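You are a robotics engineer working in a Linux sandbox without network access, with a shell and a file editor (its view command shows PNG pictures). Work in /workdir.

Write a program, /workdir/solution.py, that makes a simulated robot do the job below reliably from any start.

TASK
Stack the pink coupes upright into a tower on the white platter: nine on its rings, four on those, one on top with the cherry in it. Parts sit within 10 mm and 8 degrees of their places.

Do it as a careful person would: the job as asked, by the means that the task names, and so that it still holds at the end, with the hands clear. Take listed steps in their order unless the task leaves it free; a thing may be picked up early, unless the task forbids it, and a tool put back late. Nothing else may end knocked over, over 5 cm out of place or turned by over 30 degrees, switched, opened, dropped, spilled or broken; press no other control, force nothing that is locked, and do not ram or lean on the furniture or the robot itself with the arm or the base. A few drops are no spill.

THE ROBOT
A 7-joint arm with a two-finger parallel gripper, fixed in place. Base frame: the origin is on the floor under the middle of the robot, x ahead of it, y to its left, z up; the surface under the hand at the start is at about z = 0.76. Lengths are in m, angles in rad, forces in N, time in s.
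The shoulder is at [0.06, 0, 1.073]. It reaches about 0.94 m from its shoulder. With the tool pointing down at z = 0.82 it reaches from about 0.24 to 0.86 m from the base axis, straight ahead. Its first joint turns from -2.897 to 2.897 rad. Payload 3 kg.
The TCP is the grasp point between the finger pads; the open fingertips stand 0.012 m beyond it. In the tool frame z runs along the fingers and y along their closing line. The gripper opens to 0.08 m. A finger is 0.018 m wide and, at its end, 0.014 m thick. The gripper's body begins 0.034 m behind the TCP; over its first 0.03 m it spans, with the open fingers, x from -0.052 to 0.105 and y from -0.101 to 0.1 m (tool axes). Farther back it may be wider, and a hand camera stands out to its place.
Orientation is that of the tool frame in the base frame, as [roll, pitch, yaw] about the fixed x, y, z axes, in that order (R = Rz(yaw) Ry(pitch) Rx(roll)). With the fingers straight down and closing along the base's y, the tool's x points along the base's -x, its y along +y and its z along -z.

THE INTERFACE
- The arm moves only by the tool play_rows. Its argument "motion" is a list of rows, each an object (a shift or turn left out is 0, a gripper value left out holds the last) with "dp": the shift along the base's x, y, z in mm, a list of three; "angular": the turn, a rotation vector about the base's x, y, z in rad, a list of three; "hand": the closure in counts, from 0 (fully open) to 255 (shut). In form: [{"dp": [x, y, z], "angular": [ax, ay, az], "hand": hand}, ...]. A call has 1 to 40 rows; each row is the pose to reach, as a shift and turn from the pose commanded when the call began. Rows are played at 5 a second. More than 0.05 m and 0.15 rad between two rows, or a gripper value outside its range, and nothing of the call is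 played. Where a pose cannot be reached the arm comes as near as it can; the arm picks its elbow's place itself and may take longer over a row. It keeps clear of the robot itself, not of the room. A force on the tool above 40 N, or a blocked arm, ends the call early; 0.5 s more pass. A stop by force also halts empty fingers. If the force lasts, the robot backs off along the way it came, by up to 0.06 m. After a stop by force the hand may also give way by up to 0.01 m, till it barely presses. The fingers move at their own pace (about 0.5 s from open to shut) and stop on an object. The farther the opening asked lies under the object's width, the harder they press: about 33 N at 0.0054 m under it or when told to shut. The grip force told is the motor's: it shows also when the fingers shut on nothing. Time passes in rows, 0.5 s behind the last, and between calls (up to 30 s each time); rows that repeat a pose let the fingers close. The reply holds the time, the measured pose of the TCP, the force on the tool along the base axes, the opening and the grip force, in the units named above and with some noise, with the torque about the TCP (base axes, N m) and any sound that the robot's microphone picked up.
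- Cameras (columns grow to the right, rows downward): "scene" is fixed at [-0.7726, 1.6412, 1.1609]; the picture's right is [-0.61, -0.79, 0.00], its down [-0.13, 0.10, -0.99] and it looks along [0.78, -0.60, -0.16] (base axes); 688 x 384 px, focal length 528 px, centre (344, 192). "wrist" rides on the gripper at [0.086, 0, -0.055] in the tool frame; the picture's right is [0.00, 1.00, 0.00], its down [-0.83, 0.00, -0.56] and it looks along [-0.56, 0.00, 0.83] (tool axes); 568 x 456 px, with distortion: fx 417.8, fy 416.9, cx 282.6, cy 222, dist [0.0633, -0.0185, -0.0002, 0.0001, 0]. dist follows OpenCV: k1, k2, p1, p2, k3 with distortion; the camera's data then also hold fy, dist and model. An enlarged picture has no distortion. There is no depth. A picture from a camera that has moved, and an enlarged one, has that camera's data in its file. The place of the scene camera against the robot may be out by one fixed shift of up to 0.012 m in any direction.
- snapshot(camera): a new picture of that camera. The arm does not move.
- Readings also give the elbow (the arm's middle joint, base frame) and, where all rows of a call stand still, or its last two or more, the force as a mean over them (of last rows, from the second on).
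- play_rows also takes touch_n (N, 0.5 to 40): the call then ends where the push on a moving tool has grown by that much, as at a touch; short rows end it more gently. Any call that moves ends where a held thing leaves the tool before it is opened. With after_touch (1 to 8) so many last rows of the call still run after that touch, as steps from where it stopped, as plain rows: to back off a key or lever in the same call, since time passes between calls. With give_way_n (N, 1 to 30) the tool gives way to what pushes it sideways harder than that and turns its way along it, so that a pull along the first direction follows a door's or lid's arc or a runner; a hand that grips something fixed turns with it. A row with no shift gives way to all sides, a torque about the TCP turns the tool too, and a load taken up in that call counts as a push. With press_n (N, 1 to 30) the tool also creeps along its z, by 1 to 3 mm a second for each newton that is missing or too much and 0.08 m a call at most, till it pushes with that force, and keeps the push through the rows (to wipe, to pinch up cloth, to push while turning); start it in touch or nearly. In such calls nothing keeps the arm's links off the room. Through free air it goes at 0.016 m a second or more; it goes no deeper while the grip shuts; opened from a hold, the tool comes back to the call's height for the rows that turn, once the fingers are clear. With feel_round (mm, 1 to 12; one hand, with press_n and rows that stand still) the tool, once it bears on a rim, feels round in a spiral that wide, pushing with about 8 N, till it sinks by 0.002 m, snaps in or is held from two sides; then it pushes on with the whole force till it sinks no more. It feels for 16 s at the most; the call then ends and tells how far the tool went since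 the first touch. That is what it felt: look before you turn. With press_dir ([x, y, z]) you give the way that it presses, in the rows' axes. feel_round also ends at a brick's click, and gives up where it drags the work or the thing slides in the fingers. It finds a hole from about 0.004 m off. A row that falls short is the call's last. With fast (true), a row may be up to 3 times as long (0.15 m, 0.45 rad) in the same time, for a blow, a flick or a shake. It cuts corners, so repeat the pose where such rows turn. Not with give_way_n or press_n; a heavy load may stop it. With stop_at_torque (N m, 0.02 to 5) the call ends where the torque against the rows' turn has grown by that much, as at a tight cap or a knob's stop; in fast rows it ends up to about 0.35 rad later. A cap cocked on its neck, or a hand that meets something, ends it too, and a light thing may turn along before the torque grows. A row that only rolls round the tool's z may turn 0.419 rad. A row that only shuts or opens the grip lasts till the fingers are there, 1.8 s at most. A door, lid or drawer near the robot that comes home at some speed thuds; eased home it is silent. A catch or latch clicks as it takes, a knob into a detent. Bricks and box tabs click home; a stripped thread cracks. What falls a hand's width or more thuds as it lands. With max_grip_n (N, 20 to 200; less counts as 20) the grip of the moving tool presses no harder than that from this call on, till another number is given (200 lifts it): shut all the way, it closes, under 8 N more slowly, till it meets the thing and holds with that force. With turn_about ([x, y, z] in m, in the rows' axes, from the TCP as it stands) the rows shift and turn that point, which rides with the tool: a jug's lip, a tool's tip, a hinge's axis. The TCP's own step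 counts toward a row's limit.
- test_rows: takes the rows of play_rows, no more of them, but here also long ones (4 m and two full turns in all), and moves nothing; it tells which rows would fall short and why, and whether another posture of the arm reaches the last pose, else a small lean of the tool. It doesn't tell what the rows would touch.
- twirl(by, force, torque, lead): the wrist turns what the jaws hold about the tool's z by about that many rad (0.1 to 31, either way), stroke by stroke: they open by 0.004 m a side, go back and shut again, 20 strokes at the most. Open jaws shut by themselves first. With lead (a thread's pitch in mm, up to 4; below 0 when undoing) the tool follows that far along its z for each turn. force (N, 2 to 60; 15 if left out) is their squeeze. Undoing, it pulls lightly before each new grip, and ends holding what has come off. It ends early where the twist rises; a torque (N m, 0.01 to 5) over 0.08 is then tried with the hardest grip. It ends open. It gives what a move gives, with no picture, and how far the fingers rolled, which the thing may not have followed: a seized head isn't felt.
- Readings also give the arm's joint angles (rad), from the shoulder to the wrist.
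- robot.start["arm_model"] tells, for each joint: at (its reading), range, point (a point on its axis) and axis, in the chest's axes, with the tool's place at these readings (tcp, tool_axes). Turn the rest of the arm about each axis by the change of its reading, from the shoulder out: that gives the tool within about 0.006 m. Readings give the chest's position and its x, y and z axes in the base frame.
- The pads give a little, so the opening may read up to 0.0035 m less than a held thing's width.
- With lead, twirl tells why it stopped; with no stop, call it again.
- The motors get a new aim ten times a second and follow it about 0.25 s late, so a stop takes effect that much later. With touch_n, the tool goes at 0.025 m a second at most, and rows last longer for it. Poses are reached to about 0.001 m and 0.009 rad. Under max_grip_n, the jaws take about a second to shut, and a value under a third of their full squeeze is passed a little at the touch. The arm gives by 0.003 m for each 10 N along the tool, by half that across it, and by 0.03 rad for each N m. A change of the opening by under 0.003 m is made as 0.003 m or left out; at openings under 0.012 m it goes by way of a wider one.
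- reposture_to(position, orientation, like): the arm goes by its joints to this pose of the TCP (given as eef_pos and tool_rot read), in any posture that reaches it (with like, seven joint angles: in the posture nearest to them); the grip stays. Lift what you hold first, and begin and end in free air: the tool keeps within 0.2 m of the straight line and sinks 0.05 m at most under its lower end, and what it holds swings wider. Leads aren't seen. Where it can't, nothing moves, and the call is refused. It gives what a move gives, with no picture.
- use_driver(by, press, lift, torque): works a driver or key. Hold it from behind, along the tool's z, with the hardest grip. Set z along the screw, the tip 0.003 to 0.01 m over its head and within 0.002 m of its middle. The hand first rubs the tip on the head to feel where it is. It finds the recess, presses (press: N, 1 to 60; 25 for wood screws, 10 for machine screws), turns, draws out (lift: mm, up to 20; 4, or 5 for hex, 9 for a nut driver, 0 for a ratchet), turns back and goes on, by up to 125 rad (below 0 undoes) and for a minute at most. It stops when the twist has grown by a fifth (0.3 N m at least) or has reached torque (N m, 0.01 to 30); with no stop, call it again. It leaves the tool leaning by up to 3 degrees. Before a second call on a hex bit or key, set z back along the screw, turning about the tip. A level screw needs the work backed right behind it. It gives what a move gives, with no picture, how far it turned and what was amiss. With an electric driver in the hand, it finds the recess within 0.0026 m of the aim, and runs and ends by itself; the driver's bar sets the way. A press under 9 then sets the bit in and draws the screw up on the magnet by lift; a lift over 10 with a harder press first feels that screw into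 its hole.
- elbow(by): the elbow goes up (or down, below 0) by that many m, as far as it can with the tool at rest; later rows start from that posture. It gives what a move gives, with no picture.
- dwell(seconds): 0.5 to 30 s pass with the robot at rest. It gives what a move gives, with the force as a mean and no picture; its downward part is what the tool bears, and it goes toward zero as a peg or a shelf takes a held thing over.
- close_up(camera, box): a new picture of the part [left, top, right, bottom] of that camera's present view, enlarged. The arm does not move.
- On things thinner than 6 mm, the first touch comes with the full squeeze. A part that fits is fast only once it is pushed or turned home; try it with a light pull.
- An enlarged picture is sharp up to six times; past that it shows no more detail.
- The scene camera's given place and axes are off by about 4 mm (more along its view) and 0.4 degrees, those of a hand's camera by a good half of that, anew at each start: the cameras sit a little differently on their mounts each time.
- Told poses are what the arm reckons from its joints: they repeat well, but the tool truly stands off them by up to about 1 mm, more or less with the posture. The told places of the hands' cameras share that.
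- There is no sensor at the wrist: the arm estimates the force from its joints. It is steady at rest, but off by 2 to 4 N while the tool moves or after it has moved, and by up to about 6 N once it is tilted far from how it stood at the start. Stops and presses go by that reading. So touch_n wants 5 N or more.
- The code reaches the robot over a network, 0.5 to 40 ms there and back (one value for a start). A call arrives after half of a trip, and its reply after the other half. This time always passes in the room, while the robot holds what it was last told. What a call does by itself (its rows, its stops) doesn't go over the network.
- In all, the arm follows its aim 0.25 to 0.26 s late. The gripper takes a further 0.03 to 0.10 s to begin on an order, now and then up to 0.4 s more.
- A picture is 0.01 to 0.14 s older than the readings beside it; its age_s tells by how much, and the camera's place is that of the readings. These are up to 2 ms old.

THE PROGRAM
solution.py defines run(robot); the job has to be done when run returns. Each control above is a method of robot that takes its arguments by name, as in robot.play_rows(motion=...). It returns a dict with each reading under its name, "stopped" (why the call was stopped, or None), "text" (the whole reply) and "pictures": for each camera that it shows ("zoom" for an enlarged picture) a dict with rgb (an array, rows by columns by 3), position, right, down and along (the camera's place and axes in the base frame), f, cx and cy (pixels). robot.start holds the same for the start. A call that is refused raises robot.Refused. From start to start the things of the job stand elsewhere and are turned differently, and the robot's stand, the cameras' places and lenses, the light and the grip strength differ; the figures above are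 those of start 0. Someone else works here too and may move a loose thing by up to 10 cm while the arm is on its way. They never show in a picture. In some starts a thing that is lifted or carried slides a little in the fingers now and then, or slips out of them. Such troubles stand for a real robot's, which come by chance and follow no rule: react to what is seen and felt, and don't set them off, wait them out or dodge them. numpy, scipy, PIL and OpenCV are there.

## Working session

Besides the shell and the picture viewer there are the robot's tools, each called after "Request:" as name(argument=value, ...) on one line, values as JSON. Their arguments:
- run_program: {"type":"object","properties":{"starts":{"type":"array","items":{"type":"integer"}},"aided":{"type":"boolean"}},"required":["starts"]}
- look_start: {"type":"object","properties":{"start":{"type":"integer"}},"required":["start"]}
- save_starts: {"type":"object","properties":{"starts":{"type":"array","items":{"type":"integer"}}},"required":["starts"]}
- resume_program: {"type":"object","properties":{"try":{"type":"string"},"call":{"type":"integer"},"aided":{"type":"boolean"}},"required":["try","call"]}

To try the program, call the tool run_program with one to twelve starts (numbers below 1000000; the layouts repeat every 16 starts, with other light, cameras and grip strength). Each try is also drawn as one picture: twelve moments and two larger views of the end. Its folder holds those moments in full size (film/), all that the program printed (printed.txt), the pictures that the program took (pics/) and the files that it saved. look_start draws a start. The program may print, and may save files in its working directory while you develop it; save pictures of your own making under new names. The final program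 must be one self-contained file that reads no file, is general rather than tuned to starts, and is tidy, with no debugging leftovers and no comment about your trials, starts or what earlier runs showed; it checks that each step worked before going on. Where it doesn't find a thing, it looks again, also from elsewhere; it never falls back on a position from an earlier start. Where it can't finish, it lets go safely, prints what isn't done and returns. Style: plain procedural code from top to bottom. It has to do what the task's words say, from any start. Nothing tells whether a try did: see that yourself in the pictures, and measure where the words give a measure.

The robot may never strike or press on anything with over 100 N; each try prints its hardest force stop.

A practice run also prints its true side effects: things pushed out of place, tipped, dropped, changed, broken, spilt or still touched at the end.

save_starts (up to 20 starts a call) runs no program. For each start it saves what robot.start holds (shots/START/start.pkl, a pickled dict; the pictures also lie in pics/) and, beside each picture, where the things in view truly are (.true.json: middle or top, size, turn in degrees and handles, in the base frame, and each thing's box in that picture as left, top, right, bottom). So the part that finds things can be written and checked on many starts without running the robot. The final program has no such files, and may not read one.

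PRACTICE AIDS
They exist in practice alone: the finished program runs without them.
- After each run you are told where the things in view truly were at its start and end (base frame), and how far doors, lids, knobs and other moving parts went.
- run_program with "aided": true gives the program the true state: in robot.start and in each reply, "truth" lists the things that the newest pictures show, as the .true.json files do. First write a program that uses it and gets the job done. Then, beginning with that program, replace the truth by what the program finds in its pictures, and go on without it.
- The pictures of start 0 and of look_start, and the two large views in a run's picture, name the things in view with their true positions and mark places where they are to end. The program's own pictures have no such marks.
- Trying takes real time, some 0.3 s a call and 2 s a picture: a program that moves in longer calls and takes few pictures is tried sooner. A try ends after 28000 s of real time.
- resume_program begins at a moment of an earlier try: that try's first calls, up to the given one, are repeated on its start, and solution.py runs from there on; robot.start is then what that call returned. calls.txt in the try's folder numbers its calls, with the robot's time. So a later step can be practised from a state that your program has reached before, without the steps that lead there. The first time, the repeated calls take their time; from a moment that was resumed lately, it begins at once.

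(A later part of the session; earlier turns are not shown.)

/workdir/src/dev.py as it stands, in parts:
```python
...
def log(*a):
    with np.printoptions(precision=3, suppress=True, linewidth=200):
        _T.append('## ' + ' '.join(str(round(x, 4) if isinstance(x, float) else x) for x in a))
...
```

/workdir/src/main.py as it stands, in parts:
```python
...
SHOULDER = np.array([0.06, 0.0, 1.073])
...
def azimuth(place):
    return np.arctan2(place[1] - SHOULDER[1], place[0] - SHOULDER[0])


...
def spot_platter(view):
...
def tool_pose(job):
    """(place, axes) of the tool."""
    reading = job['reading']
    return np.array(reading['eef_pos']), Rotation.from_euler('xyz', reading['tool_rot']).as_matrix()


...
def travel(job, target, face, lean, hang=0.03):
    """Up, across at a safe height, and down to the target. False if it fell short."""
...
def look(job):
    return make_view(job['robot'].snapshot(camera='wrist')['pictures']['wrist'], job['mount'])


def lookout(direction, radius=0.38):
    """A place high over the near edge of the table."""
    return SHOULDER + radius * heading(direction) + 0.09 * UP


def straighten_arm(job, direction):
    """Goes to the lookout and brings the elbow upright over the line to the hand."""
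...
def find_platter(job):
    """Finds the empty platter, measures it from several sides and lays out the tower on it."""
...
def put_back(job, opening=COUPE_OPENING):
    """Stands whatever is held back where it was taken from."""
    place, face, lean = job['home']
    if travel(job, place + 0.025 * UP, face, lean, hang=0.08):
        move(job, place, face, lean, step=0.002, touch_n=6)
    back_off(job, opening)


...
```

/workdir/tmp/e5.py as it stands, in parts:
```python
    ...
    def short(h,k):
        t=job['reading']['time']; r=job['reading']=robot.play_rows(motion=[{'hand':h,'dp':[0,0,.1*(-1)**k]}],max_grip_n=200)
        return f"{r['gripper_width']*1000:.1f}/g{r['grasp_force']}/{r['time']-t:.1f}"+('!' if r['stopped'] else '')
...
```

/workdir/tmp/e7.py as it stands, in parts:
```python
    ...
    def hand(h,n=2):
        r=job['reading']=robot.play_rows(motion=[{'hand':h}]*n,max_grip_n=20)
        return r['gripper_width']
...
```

```bash
cd /workdir && sed -n 1,400p src/main.py
```

```text
"""Builds a 9-4-1 tower of coupes on the ringed platter and puts the cherry into the top coupe.

Everything is found with the hand camera: the platter by its gold rings, the coupes by the gold
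band at their rims, the cherry by its colour. A tool pose is (place, face, lean): the closing line
is always level, face is the direction in which the camera looks, and lean tips the fingers that way.
"""
import cv2
import numpy as np
from scipy.ndimage import map_coordinates, maximum_filter
from scipy.optimize import least_squares
from scipy.spatial.transform import Rotation

UP = np.array([0.0, 0.0, 1.0])
SHOULDER = np.array([0.06, 0.0, 1.073])
WRIST_RANGE = (0.235, 0.692)  # comfortable distances of the wrist from the shoulder

FLOOR = 0.765  # inside of the trays and of the platter
RING_RADIUS = 0.0286
RING_PITCH = 0.064
TOWER_PITCH = 0.066  # leaves 4 mm between the bowls
LAYER = 0.0845
BOWL_RADIUS = 0.031
BAND_RADIUS = 0.0300  # a coupe's place is the middle of its gold band
BAND_HEIGHT = 0.0818
RIM_OVER_BAND = 0.0025
CHERRY_RADIUS = 0.0105

GRIP_DEPTH = 0.006  # of the TCP under the band
COUPE_OPENING = 0.074
CHERRY_OPENING = 0.020  # a little under its width: the pads hold it with 1 or 2 N
CHERRY_DEPTH = 0.0075  # of its middle under the TCP
FINGERTIP = 0.012


# ---------------------------------------------------------------- geometry

def wrap(angle):
    return (angle + np.pi) % (2 * np.pi) - np.pi


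def heading(angle):
    return np.array([np.cos(angle), np.sin(angle), 0.0])


def azimuth(place):
    return np.arctan2(place[1] - SHOULDER[1], place[0] - SHOULDER[0])


def apart(a, b):
    """Distance as seen from above."""
    return np.linalg.norm((np.asarray(a) - b)[..., :2], axis=-1)


def at_height(place, z):
    return np.array([place[0], place[1], z])


def circle(centre, radius, axis=UP, count=72):
    first = np.cross(axis, [0.0, 1.0, 0.0] if abs(axis[2]) > 0.7 else UP)
    first /= np.linalg.norm(first)
    turn = np.arange(count)[:, None] * 2 * np.pi / count
    return centre + radius * (np.cos(turn) * first + np.sin(turn) * np.cross(axis, first))


def tool_axes(face, lean):
    x = -heading(face) * np.cos(lean) - UP * np.sin(lean)
    z = heading(face) * np.sin(lean) - UP * np.cos(lean)
    return np.column_stack([x, np.cross(z, x), z])


def reach_margin(place, face, lean):
    """How far the wrist stays inside its comfortable range at this pose."""
    fingers = tool_axes(face, lean)[:, 2]
    arm = place - 0.207 * fingers - SHOULDER
    along = arm @ fingers
    stretch = np.hypot(along, np.sqrt(arm @ arm - along ** 2) - 0.088)
    return min(stretch - WRIST_RANGE[0], WRIST_RANGE[1] - stretch)


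def hand_outline(opening):
    """Points on the lower outline of fingers, palm and camera, in tool axes."""
    fingers = [(x, side * (opening / 2 + out), z) for x in (-0.009, 0, 0.009) for side in (-1, 1)
               for out, z in ((0, FINGERTIP), (0.014, FINGERTIP), (0.016, -0.008), (0.026, -0.022))]
    palm = [(x, y, -0.034) for x in (-0.03, 0.03) for y in np.linspace(-0.1, 0.1, 9)]
    camera = [(x, y, -0.04) for x in (0.07, 0.105) for y in (-0.018, 0.018)]
    return np.array(fingers + palm + camera)


def clearance(place, face, lean, opening, coupes):
    """Least gap between the hand and the given standing coupes."""
    if not len(coupes):
        return 1.0
    points = (place + hand_outline(opening) @ tool_axes(face, lean).T)[:, None]
    coupes = np.array(coupes)
    return np.maximum(apart(points, coupes) - BOWL_RADIUS, points[..., 2] - coupes[:, 2] - RIM_OVER_BAND).min()


# ---------------------------------------------------------------- pictures

def make_view(picture, mount):
    rgb = cv2.GaussianBlur(picture['rgb'].astype(np.float32), (0, 0), 0.7) + 12
    axes = np.column_stack([picture['right'], picture['down'], picture['along']])
    view = {'told_at': np.array(picture['position'], float),
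            'told_axes': Rotation.from_matrix(axes).as_matrix(),
            'lens': np.array([[picture['f'], 0, picture['cx']],
                              [0, picture.get('fy', picture['f']), picture['cy']], [0, 0, 1]], float),
            'dist': np.array(picture.get('dist', np.zeros(5)), float),
            'green': rgb[..., 1],
            'gold': np.log(rgb[..., 1] / rgb[..., 2]),
            'red': np.log(rgb[..., 0] * rgb[..., 2] / rgb[..., 1] ** 2)}
    return mounted(view, mount)


def mounted(view, mount):
    """The view with the camera's mounting error (shift and turn in its own axes) taken out."""
    return dict(view, at=view['told_at'] + view['told_axes'] @ mount[:3],
                axes=view['told_axes'] @ Rotation.from_rotvec(mount[3:]).as_matrix())


def project(view, points):
    local = (points - view['at']) @ view['axes']
    depth = np.maximum(local[..., 2], 1e-3)
    x, y = np.clip(local[..., 0] / depth, -1.3, 1.3), np.clip(local[..., 1] / depth, -1.3, 1.3)
    k1, k2, p1, p2, k3 = view['dist']
    r2 = x * x + y * y
    gain = 1 + r2 * (k1 + r2 * (k2 + r2 * k3))
    bent = np.stack([x * gain + 2 * p1 * x * y + p2 * (r2 + 2 * x * x),
                     y * gain + 2 * p2 * x * y + p1 * (r2 + 2 * y * y)], -1)
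    return bent * np.diag(view['lens'])[:2] + view['lens'][:2, 2]


def rays(view, pixels):
    flat = cv2.undistortPoints(np.array(pixels, float).reshape(-1, 1, 2), view['lens'], view['dist'])[:, 0]
    ways = np.column_stack([flat, np.ones(len(flat))]) @ view['axes'].T
    return ways / np.linalg.norm(ways, axis=1, keepdims=True)


def on_plane(view, pixels, z):
    ways = rays(view, pixels)
    return view['at'] + ways * ((z - view['at'][2]) / np.minimum(ways[:, 2], -0.05))[:, None]


def sample(image, pixels):
    return map_coordinates(image, [pixels[..., 1], pixels[..., 0]], order=1, cval=np.nan)


def sideways(view, place):
    """How far a place lies to the right of the camera, which is along the closing line."""
    return (place - view['at']) @ view['axes'][:, 0]


def in_plain_view(view, points):
    """Which points lie in the picture, above the part that the fingers cover."""
    rows, columns = view['gold'].shape
    pixels = project(view, points)
    return np.all((pixels > 4) & (pixels < [columns - 4, 0.7 * rows]), axis=-1)


def plan_view(view, z, cell):
    """The gold layer as seen from above on the plane at height z, with the place of each cell."""
    rows, columns = view['gold'].shape
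    pixels = [(u, v) for u in np.linspace(0, columns - 1, 7) for v in np.linspace(0, rows - 1, 7)]
    seen = np.clip(on_plane(view, pixels, z)[:, :2], view['at'][:2] - 0.6, view['at'][:2] + 0.6)
    xs, ys = (np.arange(low - 0.02, high + 0.02, cell) for low, high in zip(seen.min(0), seen.max(0)))
    grid = np.stack([*np.meshgrid(xs, ys), np.full((len(ys), len(xs)), z)], -1)
    pixels = project(view, grid).astype(np.float32)
    return grid, cv2.remap(view['gold'], pixels[..., 0], pixels[..., 1], cv2.INTER_LINEAR, borderValue=np.nan)


def gold_circles(view, z, radius, contrast, least):
    """Middles of the level gold circles of this radius at height z, the plainest first."""
    cell, flank, count = 0.0015, 0.0045, 32
    grid, gold = plan_view(view, z, cell)
    rows, columns = gold.shape
    pad = int((radius + flank) / cell) + 2
    gold = np.pad(gold, pad, constant_values=np.nan)
    votes = np.zeros((rows, columns), np.float32)
    for way in circle(0, 1, count=count):
        shifts = [pad + np.round(way[:2] * r / cell).astype(int) for r in (radius - flank, radius, radius + flank)]
        inner, line, outer = (gold[dy:dy + rows, dx:dx + columns] for dx, dy in shifts)
        votes += np.fmin(np.fmax((line - np.maximum(inner, outer)) / contrast, 0), 1) / count
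    best = (votes == maximum_filter(votes, 13)) & (votes > least)
    found = []
    for place in grid[best][np.argsort(-votes[best])]:
        if all(apart(place, other) > radius for other in found):
            found.append(place)
    return found


def trace(view, curve, width, search, contrast):
    """Finds the middle of a gold line beside each point of a closed curve: (pixels, normals, found)."""
    pixels = project(view, curve)
    along = np.roll(pixels, -1, 0) - np.roll(pixels, 1, 0)
    normals = along[:, ::-1] * [1, -1] / np.maximum(np.linalg.norm(along, axis=1, keepdims=True), 1e-6)
    scales = view['lens'][0, 0] / np.maximum(np.linalg.norm(curve - view['at'], axis=1), 0.03)
    found = np.zeros(len(curve), bool)
    for k, scale in enumerate(scales):
        side = int(1.4 * width * scale) + 4
        reach = int(2 * search * scale) + 2 + side
        steps = np.arange(-reach, reach + 1) / 2
        line = sample(view['gold'], pixels[k] + steps[:, None] * normals[k])
        ridge = np.nan_to_num(line[side:-side] - np.maximum(line[:-2 * side], line[2 * side:]))
        if ridge.max() < contrast:
            continue
        top = side + np.argmax(ridge)
        for way in (-1, 1):
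            slope = line[top::way][:side + 1]
            level = (slope[0] + slope[-1]) / 2
            j = np.argmax(slope < level)
            edge = steps[top] + way * (j - (level - slope[j]) / (slope[j - 1] - slope[j])) / 2
            pixels[k] += edge / 2 * normals[k]
        found[k] = np.isfinite(pixels[k]).all()
    return pixels, normals, found


def misfit(view, curve, traced):
    pixels, normals, found = traced
    return np.sum((project(view, curve) - pixels) * normals, axis=1)[found]


def fit_band(view, guess, free, axis=UP, search=0.004):
    """Fits a coupe's band: (middle, axis, share seen). free: 2 its place, 3 also height, 5 also tilt."""
    across = circle(0, 1, axis, 4)[:2]
    band = circle(0, BAND_RADIUS, axis)
    pixel = np.linalg.norm(guess - view['at']) / view['lens'][0, 0]

    def pose(x):
        x = np.pad(x, (0, 5 - free))
        return guess + x[:3], Rotation.from_rotvec(x[3:] @ across).as_matrix()

    def curve(x):
        middle, turn = pose(x)
        return middle + band @ turn.T

    x = np.zeros(free)
    for reach in (search, 0.003, 0.002, 0.001):
        traced = trace(view, curve(x), 0.004, reach, 0.05)
        if traced[2].sum() < 12:
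            return guess, axis, 0.0
        x = least_squares(lambda x: misfit(view, curve(x), traced), x, loss='cauchy',
                          f_scale=max(0.6, reach / 6 / pixel), x_scale=[0.001, 0.001, 0.001, 0.03, 0.03][:free]).x
    middle, turn = pose(x)
    return middle, turn @ axis, np.sum(np.abs(misfit(view, curve(x), traced)) < max(1.0, 0.0005 / pixel)) / len(band)


def standing_coupes(view, floor):
    found = []
    for guess in gold_circles(view, floor + BAND_HEIGHT, BAND_RADIUS, 0.1, 0.33):
        place, _, share = fit_band(view, guess, 2)
        free_place, _, free_share = fit_band(view, place, 3)
        if max(share, free_share) > 0.38 and abs(free_place[2] - place[2]) < 0.015:
            found.append(place)
    return found


def ring_middles(platter):
    """platter is (x, y, z, turn)."""
    u, v = heading(platter[3]), heading(platter[3] + np.pi / 2)
    return np.array([platter[:3] + RING_PITCH * (i * u + j * v) for i in (-1, 0, 1) for j in (-1, 0, 1)])


def spot_platter(view):
    rings = np.array(gold_circles(view, FLOOR, RING_RADIUS, 0.04, 0.35)[:30])
    best, most = None, 6
    for middle in rings:
        for other in rings[np.abs(apart(rings, middle) - RING_PITCH) < 0.004]:
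            platter = np.append(middle, np.arctan2(other[1] - middle[1], other[0] - middle[0]))
            count = sum(apart(rings, ring).min() < 0.006 for ring in ring_middles(platter))
            if count > most:
                best, most = platter, count
    return best


def fit_platter(views, platter):
    """Fits the platter and the camera's mounting error to the rings: (platter, mount, share seen)."""
    def pairs(x):
        rings = [circle(middle, RING_RADIUS, count=36) for middle in ring_middles(x[:4])]
        return [(view, ring) for view in (mounted(view, x[4:]) for view in views) for ring in rings]

    def errors(x):
        return np.concatenate([misfit(view, ring, line) for (view, ring), line in zip(pairs(x), traced)])

    x = np.append(platter, np.zeros(6))
    spread = np.array([0.001] * 3 + [0.002] * 3)
    for search in (0.005, 0.003, 0.002, 0.001):
        traced = [trace(view, ring, 0.0016, search, 0.025) for view, ring in pairs(x)]
        x = least_squares(lambda x: np.append(errors(x), x[4:] / spread), x, loss='soft_l1', x_scale=0.001).x
    return x[:4], x[4:], np.sum(np.abs(errors(x)) < 1.5) / (36 * len(traced))


def cherries(view, z):
    """Places of the deep red balls of a cherry's size with their middle at height z, the best first."""
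    found = []
    for level in (0.4, 0.6):
        mask = cv2.morphologyEx((view['red'] > level).astype(np.uint8), cv2.MORPH_OPEN, np.ones((3, 3), np.uint8))
        for outline in cv2.findContours(mask, cv2.RETR_EXTERNAL, cv2.CHAIN_APPROX_NONE)[0]:
            guess = on_plane(view, outline[:, 0].mean(0), z)[0]
            size = CHERRY_RADIUS * view['lens'][0, 0] / np.linalg.norm(guess - view['at'])
            if size < 5 or not 0.3 < cv2.contourArea(outline) / (np.pi * size ** 2) < 2.2:
                continue
            ways = rays(view, outline)

            def off_ball(x):
                return np.linalg.norm(np.cross(ways, at_height(x, z) - view['at']), axis=1) - x[2]

            x = least_squares(off_ball, [*guess[:2], CHERRY_RADIUS], loss='cauchy', f_scale=0.0005, x_scale=0.001).x
            roundness = np.mean(np.abs(off_ball(x)) < 0.0012)
            if roundness > 0.6 and 0.65 < x[2] / CHERRY_RADIUS < 1.25 and all(apart(x, place) > 0.01 for _, place in found):
                found.append((roundness, at_height(x, z)))
    return [place for _, place in sorted(found, key=lambda item: -item[0])]


def room_on_tray(view, cherry):
    """A function that tells how far points near the cherry lie from the edge of the tray."""
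    cell = 0.001
    grid, gold = plan_view(view, cherry[2] - 0.003, cell)
    around = np.abs(apart(grid, cherry) - 0.024) < 0.004
    tray, table = np.nanmedian(gold[around]), np.nanpercentile(gold, 3)
    edge = ((gold < (tray + table) / 2) & (apart(grid, cherry) > 0.018)).astype(np.uint8)
    edge = cv2.morphologyEx(edge, cv2.MORPH_OPEN, np.ones((7, 7), np.uint8))
    room = cv2.distanceTransform(1 - edge, cv2.DIST_L2, 5) * cell
    return lambda points: np.nan_to_num(sample(room, (points - grid[0, 0])[:, :2] / cell))


# ---------------------------------------------------------------- moving

def tool_pose(job):
    """(place, axes) of the tool."""
    reading = job['reading']
    return np.array(reading['eef_pos']), Rotation.from_euler('xyz', reading['tool_rot']).as_matrix()


def face_at(place, face):
    """The same direction, counted within the range of the arm's last joint."""
    return azimuth(place) + wrap(face - azimuth(place) - np.pi / 4) + np.pi / 4


def tool_angles(job):
    place, axes = tool_pose(job)
    face = face_at(place, np.arctan2(-axes[0, 1], axes[1, 1]))
    return face, np.arctan2(axes[:, 2] @ heading(face), -axes[2, 2])


def safe_height(job, place, hang):
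    """Height of the TCP at which something that hangs this far under it clears coupes and tower."""
    z = job['floor'] + LAYER
    for coupe in job['placed'].values():
        z = max(z, coupe[2] + RIM_OVER_BAND - 0.6 * max(0.0, apart(place, coupe) - 0.16))
    return z + hang + 0.02


def move(job, target, face=None, lean=None, step=0.03, hang=None, **options):
    """One smooth move, by step m a row on average; with hang it keeps a safe height. False if it fell short."""
    start, axes = tool_pose(job)
    face0, lean0 = tool_angles(job)
    face = face0 if face is None else face_at(target, face)
    lean = lean0 if lean is None else lean
    count = max(np.linalg.norm(target - start) / step, np.hypot(face - face0, lean - lean0) / 0.09)
    rows = []
    for share in (1 - np.cos(np.linspace(0, np.pi, min(int(count) + 3, 40))[1:])) / 2:
        place = start + share * (target - start)
        if hang is not None:
            place[2] = max(place[2], safe_height(job, place, hang))
        turn = tool_axes(face0 + share * (face - face0), lean0 + share * (lean - lean0)) @ axes.T
        rows.append({'dp': (1000 * (place - start)).tolist(), 'angular': Rotation.from_matrix(turn).as_rotvec().tolist()})
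    job['reading'] = job['robot'].play_rows(motion=rows + rows[-1:], **options)
    return not job['reading']['stopped'] and np.linalg.norm(tool_pose(job)[0] - place) < 0.005


def travel(job, target, face, lean, hang=0.03):
    """Up, across at a safe height, and down to the target. False if it fell short."""
    start, _ = tool_pose(job)
    clear = safe_height(job, start, hang)
    if start[2] < clear - 0.002 and not move(job, at_height(start, clear), step=0.015):
        return False
    above = at_height(target, max(target[2], safe_height(job, target, hang)))
    if not move(job, above, face, lean, step=0.025, hang=hang):
        return False
    return above[2] - target[2] < 0.002 or move(job, target, face, lean, step=0.015)


def set_opening(job, opening):
    hand = int(round(np.clip(255 * (1 - opening / 0.08), 0, 255)))
    job['reading'] = job['robot'].play_rows(motion=[{'hand': hand}] * 2, max_grip_n=20)


def look(job):
    return make_view(job['robot'].snapshot(camera='wrist')['pictures']['wrist'], job['mount'])


def lookout(direction, radius=0.38):
    """A place high over the near edge of the table."""
    return SHOULDER + radius * heading(direction) + 0.09 * UP


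def straighten_arm(job, direction):
    """Goes to the lookout and brings the elbow upright over the line to the hand."""
    travel(job, lookout(direction), direction, 0.0)
    reading = job['reading']
    if reading['eef_pos'][2] > SHOULDER[2]:
```

```bash
cd /workdir && sed -n 400,820p src/main.py; cat src/dev.py; cat build.sh
```

```text
    if reading['eef_pos'][2] > SHOULDER[2]:
        job['reading'] = job['robot'].reposture_to(position=reading['eef_pos'], orientation=reading['tool_rot'],
                                                   like=[azimuth(reading['eef_pos']), -0.35, 0, 1.9, 0, 1.5, 0])


def look_from(job, place, face, lean):
    if not travel(job, place, face, lean):
        log('SHORT', place, tool_pose(job)[0])
        straighten_arm(job, azimuth(tool_pose(job)[0]))
        if not travel(job, place, face, lean):
            raise RuntimeError('the arm did not get to where it was sent')
    return look(job)


def look_out(job, direction, radius=0.38):
    """A wide view of the table in this direction from the robot."""
    return look_from(job, lookout(direction, radius), direction, 0.0)


# ---------------------------------------------------------------- finding things

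def find_platter(job):
    """Finds the empty platter, measures it from several sides and lays out the tower on it."""
    first = azimuth(tool_pose(job)[0])
    for turn in (0, 0.4, -0.4, -0.8, 0.8, 0, 1.2, 0.4, -0.4, -1.2, 0):
        platter = spot_platter(look_out(job, np.clip(first + turn, -2.2, 2.2)))
        if platter is None:
            continue
        ahead = azimuth(platter)
        straighten_arm(job, ahead)
        views = [look_from(job, platter[:3] - back * heading(ahead + side) + height * UP, ahead + side, lean)
                 for side, lean, back, height in ((0, 0, 0.09, 0.25), (0.9, 0, 0.07, 0.2), (0, -0.3, 0.03, 0.2),
                                                  (-0.9, 0, 0.07, 0.2), (0, 0.15, 0.09, 0.15))]
        platter, mount, share = fit_platter(views, platter)
        if share > 0.85:
            break
    else:
        raise RuntimeError('the platter was not found')
    face = min(platter[3] + np.pi / 4 + np.arange(4) * np.pi / 2, key=lambda angle: abs(wrap(angle - ahead)))
    u, v = heading(face + np.pi / 4), heading(face - np.pi / 4)
    spots = []
    for layer, side in enumerate((3, 2, 1)):
        steps = np.arange(side) - (side - 1) / 2
        far_first = sorted(((i, j) for i in steps for j in steps), key=lambda ij: -sum(ij))
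        spots += [platter[:3] + TOWER_PITCH * (i * u + j * v) + (BAND_HEIGHT + layer * LAYER) * UP for i, j in far_first]
    away = max((u, v), key=lambda way: way @ heading(ahead))
    job.update(platter=platter, mount=mount, floor=platter[2], face=face, spots=spots, away=away)


def lies_loose(job, place):
    """Whether a place is in the strip of the table that holds trays and platter, and not in the tower."""
    offset = at_height(place - job['platter'][:3], 0)
    return (-0.36 < offset @ job['away'] < 0.12 and np.linalg.norm(offset) < 0.65
            and all(apart(place, coupe) > 0.04 for coupe in job['placed'].values()))


def note_coupes(job, view):
    """Brings the list of loose standing coupes up to date with this view."""
    seen = [place for place in standing_coupes(view, job['floor']) if lies_loose(job, place)]
    hidden = [place for place in job['loose'] if all(apart(place, other) > 0.04 for other in seen)
              and not (in_plain_view(view, circle(place, BAND_RADIUS)).all() and apart(place, view['at']) < 0.3)]
    job['loose'] = seen + hidden


def survey(job):
    """Looks over the table on both sides of the platter till all coupes that are left are known."""
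    job['loose'] = []
    for radius, turns in ((0.36, (0.3, 0.65, -0.3, -0.65)), (0.46, (-1.0, -0.5, 0, 0.5, 1.0)), (0.28, (1.3, 0.8, 0.2, -0.2, -0.8, -1.3))):
        for turn in turns:
            note_coupes(job, look_out(job, azimuth(job['platter']) + turn, radius))
        if len(job['loose']) + len(job['placed']) >= len(job['spots']):
            return


# ---------------------------------------------------------------- coupes

def grip_place(coupe, face, lean):
    return coupe + GRIP_DEPTH * tool_axes(face, lean)[:, 2]


def plan_grip(job, coupe, spot):
    """(fault, face, lean) of the best grip that takes this coupe to this spot; fault is 0 if nothing is tight."""
    others = [other for other in job['loose'] + list(job['placed'].values()) if apart(other, coupe) > 0.02]
    plans = []
    for lean in np.radians([10, 15, 5, 20, 0, 25, 30]):
        at_spot = min(reach_margin(spot + lift * UP, job['face'], lean) for lift in (0, 0.1))
        for turn in np.radians(np.arange(-70, 71, 5)):
            face = azimuth(coupe) + turn
            reach = min(at_spot, *(reach_margin(coupe + lift * UP, face, lean) for lift in (0, 0.1)))
            gap = clearance(grip_place(coupe, face, lean), face, lean, COUPE_OPENING, others)
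            fault = max(0, -reach) + 3 * max(0, 0.005 - gap)
            plans.append((fault, 0.004 * abs(turn) + 0.03 * abs(lean - np.radians(10)) - min(gap, 0.012), face, lean))
    fault, _, face, lean = min(plans)
    return fault, face, lean


def choose_coupe(job, spot):
    """The nearest loose coupe that can be gripped freely: (coupe, face, lean)."""
    plans = []
    for coupe in sorted(job['loose'], key=lambda place: apart(place, SHOULDER)):
        fault, face, lean = plan_grip(job, coupe, spot)
        plans.append((fault, coupe, face, lean))
        if fault == 0:
            break
    return min(plans, key=lambda plan: plan[0])[1:]


def holding_coupe(job):
    return job['reading']['gripper_width'] > 0.055 and job['reading']['grasp_force'] > 5


def back_off(job, opening=COUPE_OPENING):
    """Opens the fingers and draws them out along their length."""
    set_opening(job, opening)
    job['home'] = None
    place, axes = tool_pose(job)
    move(job, place - 0.03 * axes[:, 2], step=0.008)


def take_coupe(job, coupe, face, lean):
    """Grips the coupe if it stands still where it was seen. Returns its axis as the camera sees it in tool axes."""
    set_opening(job, COUPE_OPENING)
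    view = look_from(job, coupe + 0.045 * UP, face, lean)
    found, _, share = fit_band(view, coupe, 3)
    if share < 0.5 or apart(found, coupe) > 0.004 or abs(found[2] - coupe[2]) > 0.008:
        return None
    if move(job, grip_place(found, face, lean), face, lean, step=0.004, touch_n=7):
        between, axis, share = fit_band(look(job), found, 5)
        if share > 0.3 and np.linalg.norm(between - found) < 0.004:
            upright = axis @ tool_pose(job)[1] - UP @ tool_pose(job)[1]
            set_opening(job, 0)
            if holding_coupe(job):
                job['home'] = (tool_pose(job)[0], face, lean)
                return found, upright
    back_off(job)
    return None


def held_band(job, held):
    """Measures the held coupe anew, as it may have slid. False if its band is not seen."""
    place, axes = tool_pose(job)
    view = look(job)
    axis = axes @ held['axis']
    for shift in (0, 0.005, 0.01):
        middle, seen_axis, share = fit_band(view, place + axes @ held['middle'] - shift * UP, 5, axis)
        if share > 0.33:
            held.update(middle=(middle - place) @ axes, axis=seen_axis @ axes, view=view)
            job['midline'].append(sideways(view, middle))
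            return True
    return False


def pose_for(job, held, spot):
    """(place, face, lean) of the tool that puts the held coupe upright on the spot."""
    axis = held['axis'] - held['bias']
    lean = np.arctan2(-axis[0], -axis[2])
    axes = tool_axes(job['face'], lean)
    tilt = at_height(axes @ axis, 0)
    return spot - axes @ held['middle'] + 0.03 * tilt, job['face'], lean


def support_in_place(job, view, spot):
    """Whether the rings or rims that the coupe is to stand on are seen where they are expected."""
    if spot[2] < job['floor'] + LAYER:
        lines = [(circle(middle, RING_RADIUS), 0.0016) for middle in ring_middles(job['platter'])]
    else:
        lines = [(circle(coupe, BAND_RADIUS), 0.004) for coupe in job['placed'].values() if abs(spot[2] - LAYER - coupe[2]) < 0.01]
    matches = [np.sum(np.abs(misfit(view, curve, trace(view, curve, width, 0.003, 0.04))) < 3) for curve, width in lines]
    return max(matches) >= 22


def put_back(job, opening=COUPE_OPENING):
    """Stands whatever is held back where it was taken from."""
    place, face, lean = job['home']
    if travel(job, place + 0.025 * UP, face, lean, hang=0.08):
        move(job, place, face, lean, step=0.002, touch_n=6)
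    back_off(job, opening)


def place_coupe(job, held, spot):
    """Carries the held coupe to the spot and stands it there. False if that did not come about."""
    place, face, lean = pose_for(job, held, spot)
    above = at_height(place, safe_height(job, place, 0.08))
    if not travel(job, above - 0.03 * heading(face), face, lean, hang=0.08) or not held_band(job, held):
        return False
    if not support_in_place(job, held['view'], spot):
        return False
    place, face, lean = pose_for(job, held, spot)
    if not travel(job, at_height(place, above[2]), face, lean, hang=0.07):
        return False
    if not move(job, place + 0.032 * UP, face, lean, step=0.006, touch_n=7) or not held_band(job, held):
        return False
    place, face, lean = pose_for(job, held, spot)
    if not move(job, place + 0.008 * UP, face, lean, step=0.003, touch_n=7):
        return False
    move(job, place, face, lean, step=0.001, touch_n=6)
    if not holding_coupe(job) or tool_pose(job)[0][2] - place[2] > 0.0025:
        return False
    back_off(job)
    return True


def look_at_coupe(job, coupe, face, lean):
    return look_from(job, coupe + 0.1 * UP - 0.03 * heading(face), face, lean)


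def stack_coupe(job, index):
    """One attempt to fill this spot of the tower."""
    spot = job['spots'][index]
    if abs(job['reading']['joint angles'][2]) > 0.9:
        log('STRAIGHTEN')
        straighten_arm(job, azimuth(job['platter']))
    coupe, face, lean = choose_coupe(job, spot)
    job['loose'] = [other for other in job['loose'] if other is not coupe]
    note_coupes(job, look_at_coupe(job, coupe, face, lean))
    if not any(apart(other, coupe) < 0.02 for other in job['loose']):
        return
    coupe = min(job['loose'], key=lambda other: apart(other, coupe))
    _, face, lean = plan_grip(job, coupe, spot)
    taken = take_coupe(job, coupe, face, lean)
    if taken is None:
        return
    place, axes = tool_pose(job)
    held = {'middle': (taken[0] - place) @ axes, 'axis': UP @ axes + taken[1], 'bias': taken[1]}
    if place_coupe(job, held, spot):
        job['loose'] = [other for other in job['loose'] if other is not coupe]
        job['placed'][index] = spot
        found, _, share = fit_band(look_at_coupe(job, spot, job['face'], min(lean, 0.2)), spot, 3)
        log('placed', index, (found - spot) * 1000, share)
        if share > 0.5 and np.linalg.norm(found - spot) < 0.007:
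            job['placed'][index] = found
        else:
            raise RuntimeError('a coupe does not stand where it was put')
    elif holding_coupe(job):
        log('PUT BACK')
        put_back(job)
        straighten_arm(job, azimuth(job['platter']))
    else:
        log('LOST')
        print('A coupe slipped out of the fingers.')
        job['home'] = None
        set_opening(job, COUPE_OPENING)


def build_tower(job):
    for _ in range(60):
        empty = [index for index in range(len(job['spots'])) if index not in job['placed']]
        if not empty:
            return
        if not job['loose']:
            survey(job)
        if not job['loose']:
            raise RuntimeError('no further standing coupe was found')
        stack_coupe(job, empty[0])
    raise RuntimeError('too many attempts failed')


# ---------------------------------------------------------------- cherry

def loose_cherries(job, view):
    """The cherries on the table that are not seen through the tower."""
    found = []
    for place in cherries(view, job['floor'] + CHERRY_RADIUS):
        sight = np.linspace(place, view['at'], 40)[:, None]
        tower = np.array(list(job['placed'].values()))
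        if lies_loose(job, place) and not np.any((apart(sight, tower) < BOWL_RADIUS) & (sight[..., 2] < tower[:, 2])):
            found.append(place)
    return found


def find_cherry(job):
    """Looks for the cherry till two close views agree on its place: (place, view)."""
    for radius, turn in [(0.3, turn) for turn in (-0.4, 0.4, 0.8, 0, -0.8)] + [(0.48, turn) for turn in np.arange(-1.2, 1.3, 0.4)]:
        for cherry in loose_cherries(job, look_out(job, azimuth(job['platter']) + turn, radius))[:3]:
            for _ in range(4):
                place, face = cherry + 0.09 * UP, azimuth(cherry)
                if reach_margin(place, face, 0.0) < -0.02 or clearance(place, face, 0.0, 0.08, list(job['placed'].values())) < 0.005:
                    break
                view = look_from(job, place, face, 0.0)
                seen = sorted(loose_cherries(job, view), key=lambda other: apart(other, cherry))
                if not seen:
                    break
                moved, cherry = apart(seen[0], cherry), seen[0]
                if moved < 0.002:
                    return cherry, view
    raise RuntimeError('the cherry was not found')


def preset_opening(job, opening):
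    """Sets the empty fingers to about this opening, and leaves the order so wide that they will not squeeze."""
    for wider in (0.005, 0.0043, 0.0047, 0.006, 0.0053):
        set_opening(job, opening + wider)
        set_opening(job, opening)
        if abs(job['reading']['gripper_width'] - opening) < 0.00035:
            break
    set_opening(job, job['reading']['gripper_width'] + 0.0009)


def centre_over_cherry(job, cherry):
    """Shifts the hand till the cherry lies midway between the fingers. False if the cherry has gone."""
    for _ in range(6):
        view = look(job)
        seen = [place for place in cherries(view, cherry[2]) if apart(place, cherry) < 0.005]
        if not seen:
            return False
        place, axes = tool_pose(job)
        along, across = (seen[0] - place) @ axes[:, 0], sideways(view, seen[0]) - np.median(job['midline'])
        log('centre', along * 1000, across * 1000)
        if abs(along) < 0.0015 and abs(across) < 0.0005:
            break
        move(job, place + along * axes[:, 0] + across * axes[:, 1])
    return abs(across) < 0.0012


def holding_cherry(job):
    place = tool_pose(job)[0] - CHERRY_DEPTH * UP
    return any(apart(seen, place) < 0.008 for seen in cherries(look(job), place[2]))


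def take_cherry(job, cherry, view, attempt):
    """Slides the fingers down over the cherry, clear of the tray's lip: shutting them on it would dent it."""
    room = room_on_tray(view, cherry)
    place = cherry + CHERRY_DEPTH * UP
    tips = hand_outline(CHERRY_OPENING)
    tips = tips[tips[:, 2] == FINGERTIP]

    def merit(turn):
        face = azimuth(cherry) + turn
        gap = clearance(place, face, 0.0, CHERRY_OPENING, list(job['placed'].values()))
        return min(room(place + tips @ tool_axes(face, 0.0).T).min(), gap, 0.02) - 0.001 * abs(turn)

    face = azimuth(cherry) + sorted(np.radians(np.arange(-90, 91, 15)), key=merit, reverse=True)[attempt % 3]
    log('cherry face', np.degrees(face - azimuth(cherry)), merit(face - azimuth(cherry)))
    preset_opening(job, CHERRY_OPENING - 0.0003 * min(attempt, 3))
    if not (move(job, place + 0.05 * UP, face, 0.0, step=0.01) and move(job, place + 0.017 * UP, face, 0.0, step=0.004, touch_n=7)):
        return False
    if not centre_over_cherry(job, cherry):
        return False
    above = tool_pose(job)[0]
    move(job, at_height(above, place[2]), step=0.0013, touch_n=8)
    job['home'] = (tool_pose(job)[0], face, 0.0)
    if move(job, above, step=0.003) and holding_cherry(job):
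        return True
    job['home'] = None
    return False


def cherry_in_coupe(job, coupe):
    """Whether a dark red patch lies at the bottom of this coupe's bowl."""
    view = look_from(job, coupe + 0.09 * UP, azimuth(coupe), 0.0)
    rest = coupe - 0.0155 * UP
    towards = (view['at'] - rest) / np.linalg.norm(view['at'] - rest)
    inside, around = (project(view, np.vstack([circle(rest, radius, towards) for radius in radii]))
                      for radii in ((0.002, 0.004, 0.006), (0.015, 0.018)))
    darkness = np.nanmedian(sample(view['green'], inside)) / np.nanmedian(sample(view['green'], around))
    log('in coupe', darkness, np.nanmedian(sample(view['red'], inside)))
    return darkness < 0.77 and np.nanmedian(sample(view['red'], inside)) > 0.35


def add_cherry(job):
    top = job['placed'][len(job['spots']) - 1]
    # The fingers cannot open inside the bowl, so their tips stay just over the rim.
    release = top + (RIM_OVER_BAND + FINGERTIP + 0.002) * UP
    for attempt in range(8):
        straighten_arm(job, azimuth(top))
        if not take_cherry(job, *find_cherry(job), attempt):
            log('CHERRY NOT TAKEN')
            continue
        if travel(job, release + 0.02 * UP, azimuth(top), 0.0, hang=0.02):
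            move(job, release, step=0.003, touch_n=6)
            back_off(job, 0.026)
        elif holding_cherry(job):
            put_back(job, 0.026)
        job['home'] = None
        if cherry_in_coupe(job, top):
            return
        log('CHERRY LOST')
    raise RuntimeError('the cherry could not be brought into the top coupe')


# ---------------------------------------------------------------- the job

def run(robot):
    job = {'robot': robot, 'reading': robot.start, 'mount': np.zeros(6), 'floor': FLOOR,
           'loose': [], 'placed': {}, 'home': None, 'midline': []}
    try:
        find_platter(job)
        build_tower(job)
        add_cherry(job)
        print('The tower stands, with the cherry in the top coupe.')
    except (RuntimeError, robot.Refused) as trouble:
        print(f'Not done: {trouble}. {len(job["placed"])} of 14 coupes are stacked, and the cherry is not in the top one.')
        if job['home'] is not None:
            put_back(job)
    direction = azimuth(tool_pose(job)[0])
    travel(job, lookout(direction), direction, 0.0)


# ======== development logger (not in the final program)
import pickle as _pk, sys as _sys, traceback as _tb
_L = []; _T = []; _last = {}
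def log(*a):
    with np.printoptions(precision=3, suppress=True, linewidth=200):
        _T.append('## ' + ' '.join(str(round(x, 4) if isinstance(x, float) else x) for x in a))
def _where():
    f = _sys._getframe(2); names = []
    while f and len(names) < 4:
        if f.f_code.co_name not in ('move', 'look', 'call', 'run', '_run', 'build_tower', '<listcomp>', '<module>'): names.append(f.f_code.co_name)
        if f.f_code.co_name == 'run': break
        f = f.f_back
    return '<'.join(names[:3])
class _Proxy:
    def __init__(s, r): s.r = r; s.start = r.start; s.Refused = r.Refused; s.n = 0
    def __getattr__(s, name):
        def call(**k):
            w = _where(); s.n += 1
            r = getattr(s.r, name)(**k)
            if r['pictures']:
                _L.append(dict(tag=w, n=s.n, pic=list(r['pictures'].values())[0], truth=r.get('truth'), r=dict(_last), mount=_J.get('job', {}).get('mount')))
                _T.append(f'{s.n} pic {len(_L)-1} {w}')
            elif 'eef_pos' in r:
                _last.update({a: b for a, b in r.items() if a not in ('pictures', 'truth', 'text')})
                heard = [l for l in r['text'].split('\n') if l.startswith('heard')]
                _T.append(f"{s.n} {w} t{r['time']} p{r['eef_pos']} F{r['contact_force']} w{r['gripper_width']} g{r['grasp_force']} q{np.round(r['joint angles'], 2).tolist()} {'STOP ' + r['stopped'][:90] if r['stopped'] else ''} {heard or ''}")
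            else: _T.append(f"{s.n} {w} {name} {r['text'][:200]}")
            return r
        return call
_J = {}
_look = look
def look(job):
    _J['job'] = job
    return _look(job)
_run = run
def run(robot):
    try: _run(_Proxy(robot))
    finally:
        open('log.txt', 'w').write('\n'.join(_T) + '\n')
        for l in _L: l['pic'] = {a: b for a, b in l['pic'].items() if a != 'rgb'}
        _pk.dump(_L, open('log.pkl', 'wb'))
        _pk.dump({a: b for a, b in _J.get('job', {}).items() if a not in ('robot', 'reading')}, open('job.pkl', 'wb'))
#!/bin/bash
cd /workdir
if [ "$1" = dev ]; then cat src/main.py src/dev.py > solution.py; else grep -v '^ *log(' src/main.py > solution.py; fi
python3 -m py_compile solution.py && wc -l solution.py
```

```bash
cd /workdir && ls runs | tail -12; cat tmp/sum.sh; d=$(ls -d runs/*017*27* 2>/dev/null | head -1); echo $d; cat $d/log.txt | cut -c1-260; cat $d/printed.txt
```

```text
013_start5
014_start5
015_start5
016_start5
017_start16
017_start21
017_start24
017_start25
017_start26
017_start27
017_start28
017_start31
#!/bin/bash
# usage: sum.sh 017
for d in /workdir/runs/$1_start*; do echo "== $(basename $d) straighten $(grep -c STRAIGHTEN $d/log.txt) maxerr $(grep '## placed' $d/log.txt | python3 -c "
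import sys,re,numpy as np
E=[[float(x) for x in re.search(r'\[(.*)\]',l).group(1).split()] for l in sys.stdin]
print(np.abs(E).max(0) if E else '')")"; grep "^## \|STOP" $d/log.txt | grep -v "## placed\|STRAIGHTEN\|## centre" | sed -E 's/ q\[[^]]*\]//' | cut -c1-170 | head -${2:-10}; done
runs/017_start27
1 travel<look_from<look_out t5.2 p[-0.0405, 0.3669, 1.1633] F[1.0, -2.8, -0.9] w0.0799 g0.0 q[1.64, -0.57, 0.16, 2.38, 0.09, 1.33, -0.09]  
2 pic 0 look_from<look_out<find_platter
3 travel<look_from<look_out t8.1 p[-0.1108, 0.3326, 1.1627] F[2.5, -1.4, 0.4] w0.0799 g0.0 q[2.81, -0.74, -0.59, 2.38, -0.39, 1.42, 0.37]  
## SHORT [-0.164  0.307  1.163] [-0.111  0.333  1.163]
4 travel<straighten_arm<look_from t9.3 p[-0.113, 0.3379, 1.1631] F[1.4, -3.0, -0.2] w0.0799 g0.0 q[2.82, -0.72, -0.6, 2.37, -0.38, 1.41, 0.37]  
6 travel t10.5 p[-0.1129, 0.3379, 1.163] F[1.5, -3.0, -0.2] w0.0799 g0.1 q[2.82, -0.72, -0.6, 2.37, -0.38, 1.41, 0.37]  
Not done: it found no way there; nothing moved. 0 of 14 coupes are stacked, and the cherry is not in the top one.
```

```bash
cd /workdir && python3 - <<'E'
s=open('src/main.py').read()
old=s[s.index("def straighten_arm"):s.index("# ---------------------------------------------------------------- finding things")]
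new='''def straighten_arm(job, direction):
    """Goes to the lookout and, where there is a way, brings the elbow upright over the line to the hand."""
    travel(job, lookout(direction), direction, 0.0)
    reading = job['reading']
    if reading['eef_pos'][2] > SHOULDER[2]:
        with suppress(job['robot'].Refused):
            job['reading'] = job['robot'].reposture_to(position=reading['eef_pos'], orientation=reading['tool_rot'],
                                                       like=[azimuth(reading['eef_pos']), -0.35, 0, 1.9, 0, 1.5, 0])


def go_to(job, place, face, lean):
    """Travels with an empty hand, if need be anew from an upright posture. False if it fell short."""
    if travel(job, place, face, lean):
        return True
    log('SHORT', place, tool_pose(job)[0])
    straighten_arm(job, np.clip(azimuth(tool_pose(job)[0]), -1.3, 1.3))
    return travel(job, place, face, lean)


def look_from(job, place, face, lean):
    if not go_to(job, place, face, lean):
        raise RuntimeError('the arm did not get to where it was sent')
    return look(job)


def look_out(job, direction, radius=0.38):
    """A wide view of the table, as nearly in this direction from the robot as the arm allows."""
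    direction = np.clip(direction, -SWING, SWING)
    go_to(job, lookout(direction, radius), direction, 0.0)
    return look(job)


'''
s=s.replace(old,new)
s=s.replace('''import cv2
import numpy''','''from contextlib import suppress

import cv2
import numpy''',1)
s=s.replace('''WRIST_RANGE = (0.235, 0.692)  # comfortable distances of the wrist from the shoulder
''','''WRIST_RANGE = (0.235, 0.692)  # comfortable distances of the wrist from the shoulder
SWING = 1.9  # how far the arm turns freely to either side
''')
s=s.replace('''    first = azimuth(tool_pose(job)[0])
    for turn in (0, 0.4, -0.4, -0.8, 0.8, 0, 1.2, 0.4, -0.4, -1.2, 0):
        platter = spot_platter(look_out(job, np.clip(first + turn, -2.2, 2.2)))
''','''    first = azimuth(tool_pose(job)[0])
    for to_front in (0, 0.4, 0.8, -0.4, -0.8, 0.2, 0.6, 1.2, 1.6, 2.0, 1.0, -0.2, -0.6, -1.2):
        platter = spot_platter(look_out(job, first - to_front * np.copysign(1, first)))
''')
open('src/main.py','w').write(s)
E
ls runs; grep -l -i "slip\|left the tool\|leaves" runs/00[1-5]*/printed.txt runs/00[1-5]*/calls.txt 2>/dev/null
```

```text
002_start1
003_start11
004_start11
005_start0
005_start1
005_start13
005_start14
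005_start2
005_start3
005_start4
005_start6
006_start11
006_start5
006_start7
006_start8
007_start5
008_start5
009_start5
010_start5
011_start5
012_start5
013_start5
014_start5
015_start5
016_start5
017_start16
017_start21
017_start24
017_start25
017_start26
017_start27
017_start28
017_start31
runs/004_start11/printed.txt
runs/005_start13/printed.txt
runs/005_start14/printed.txt
runs/005_start2/printed.txt
runs/005_start6/printed.txt
```

```bash
cd /workdir && python3 - <<'E'
s=open('src/main.py').read()
s=s.replace('''        put_back(job)
        straighten_arm(job, azimuth(job['platter']))
    else:
        log('LOST')''','''        put_back(job)
        straighten_arm(job, azimuth(job['platter']))
        if not job['placed']:
            find_platter(job)
    else:
        log('LOST')''')
open('src/main.py','w').write(s)
E
./build.sh dev
```

```text
853 solution.py
```

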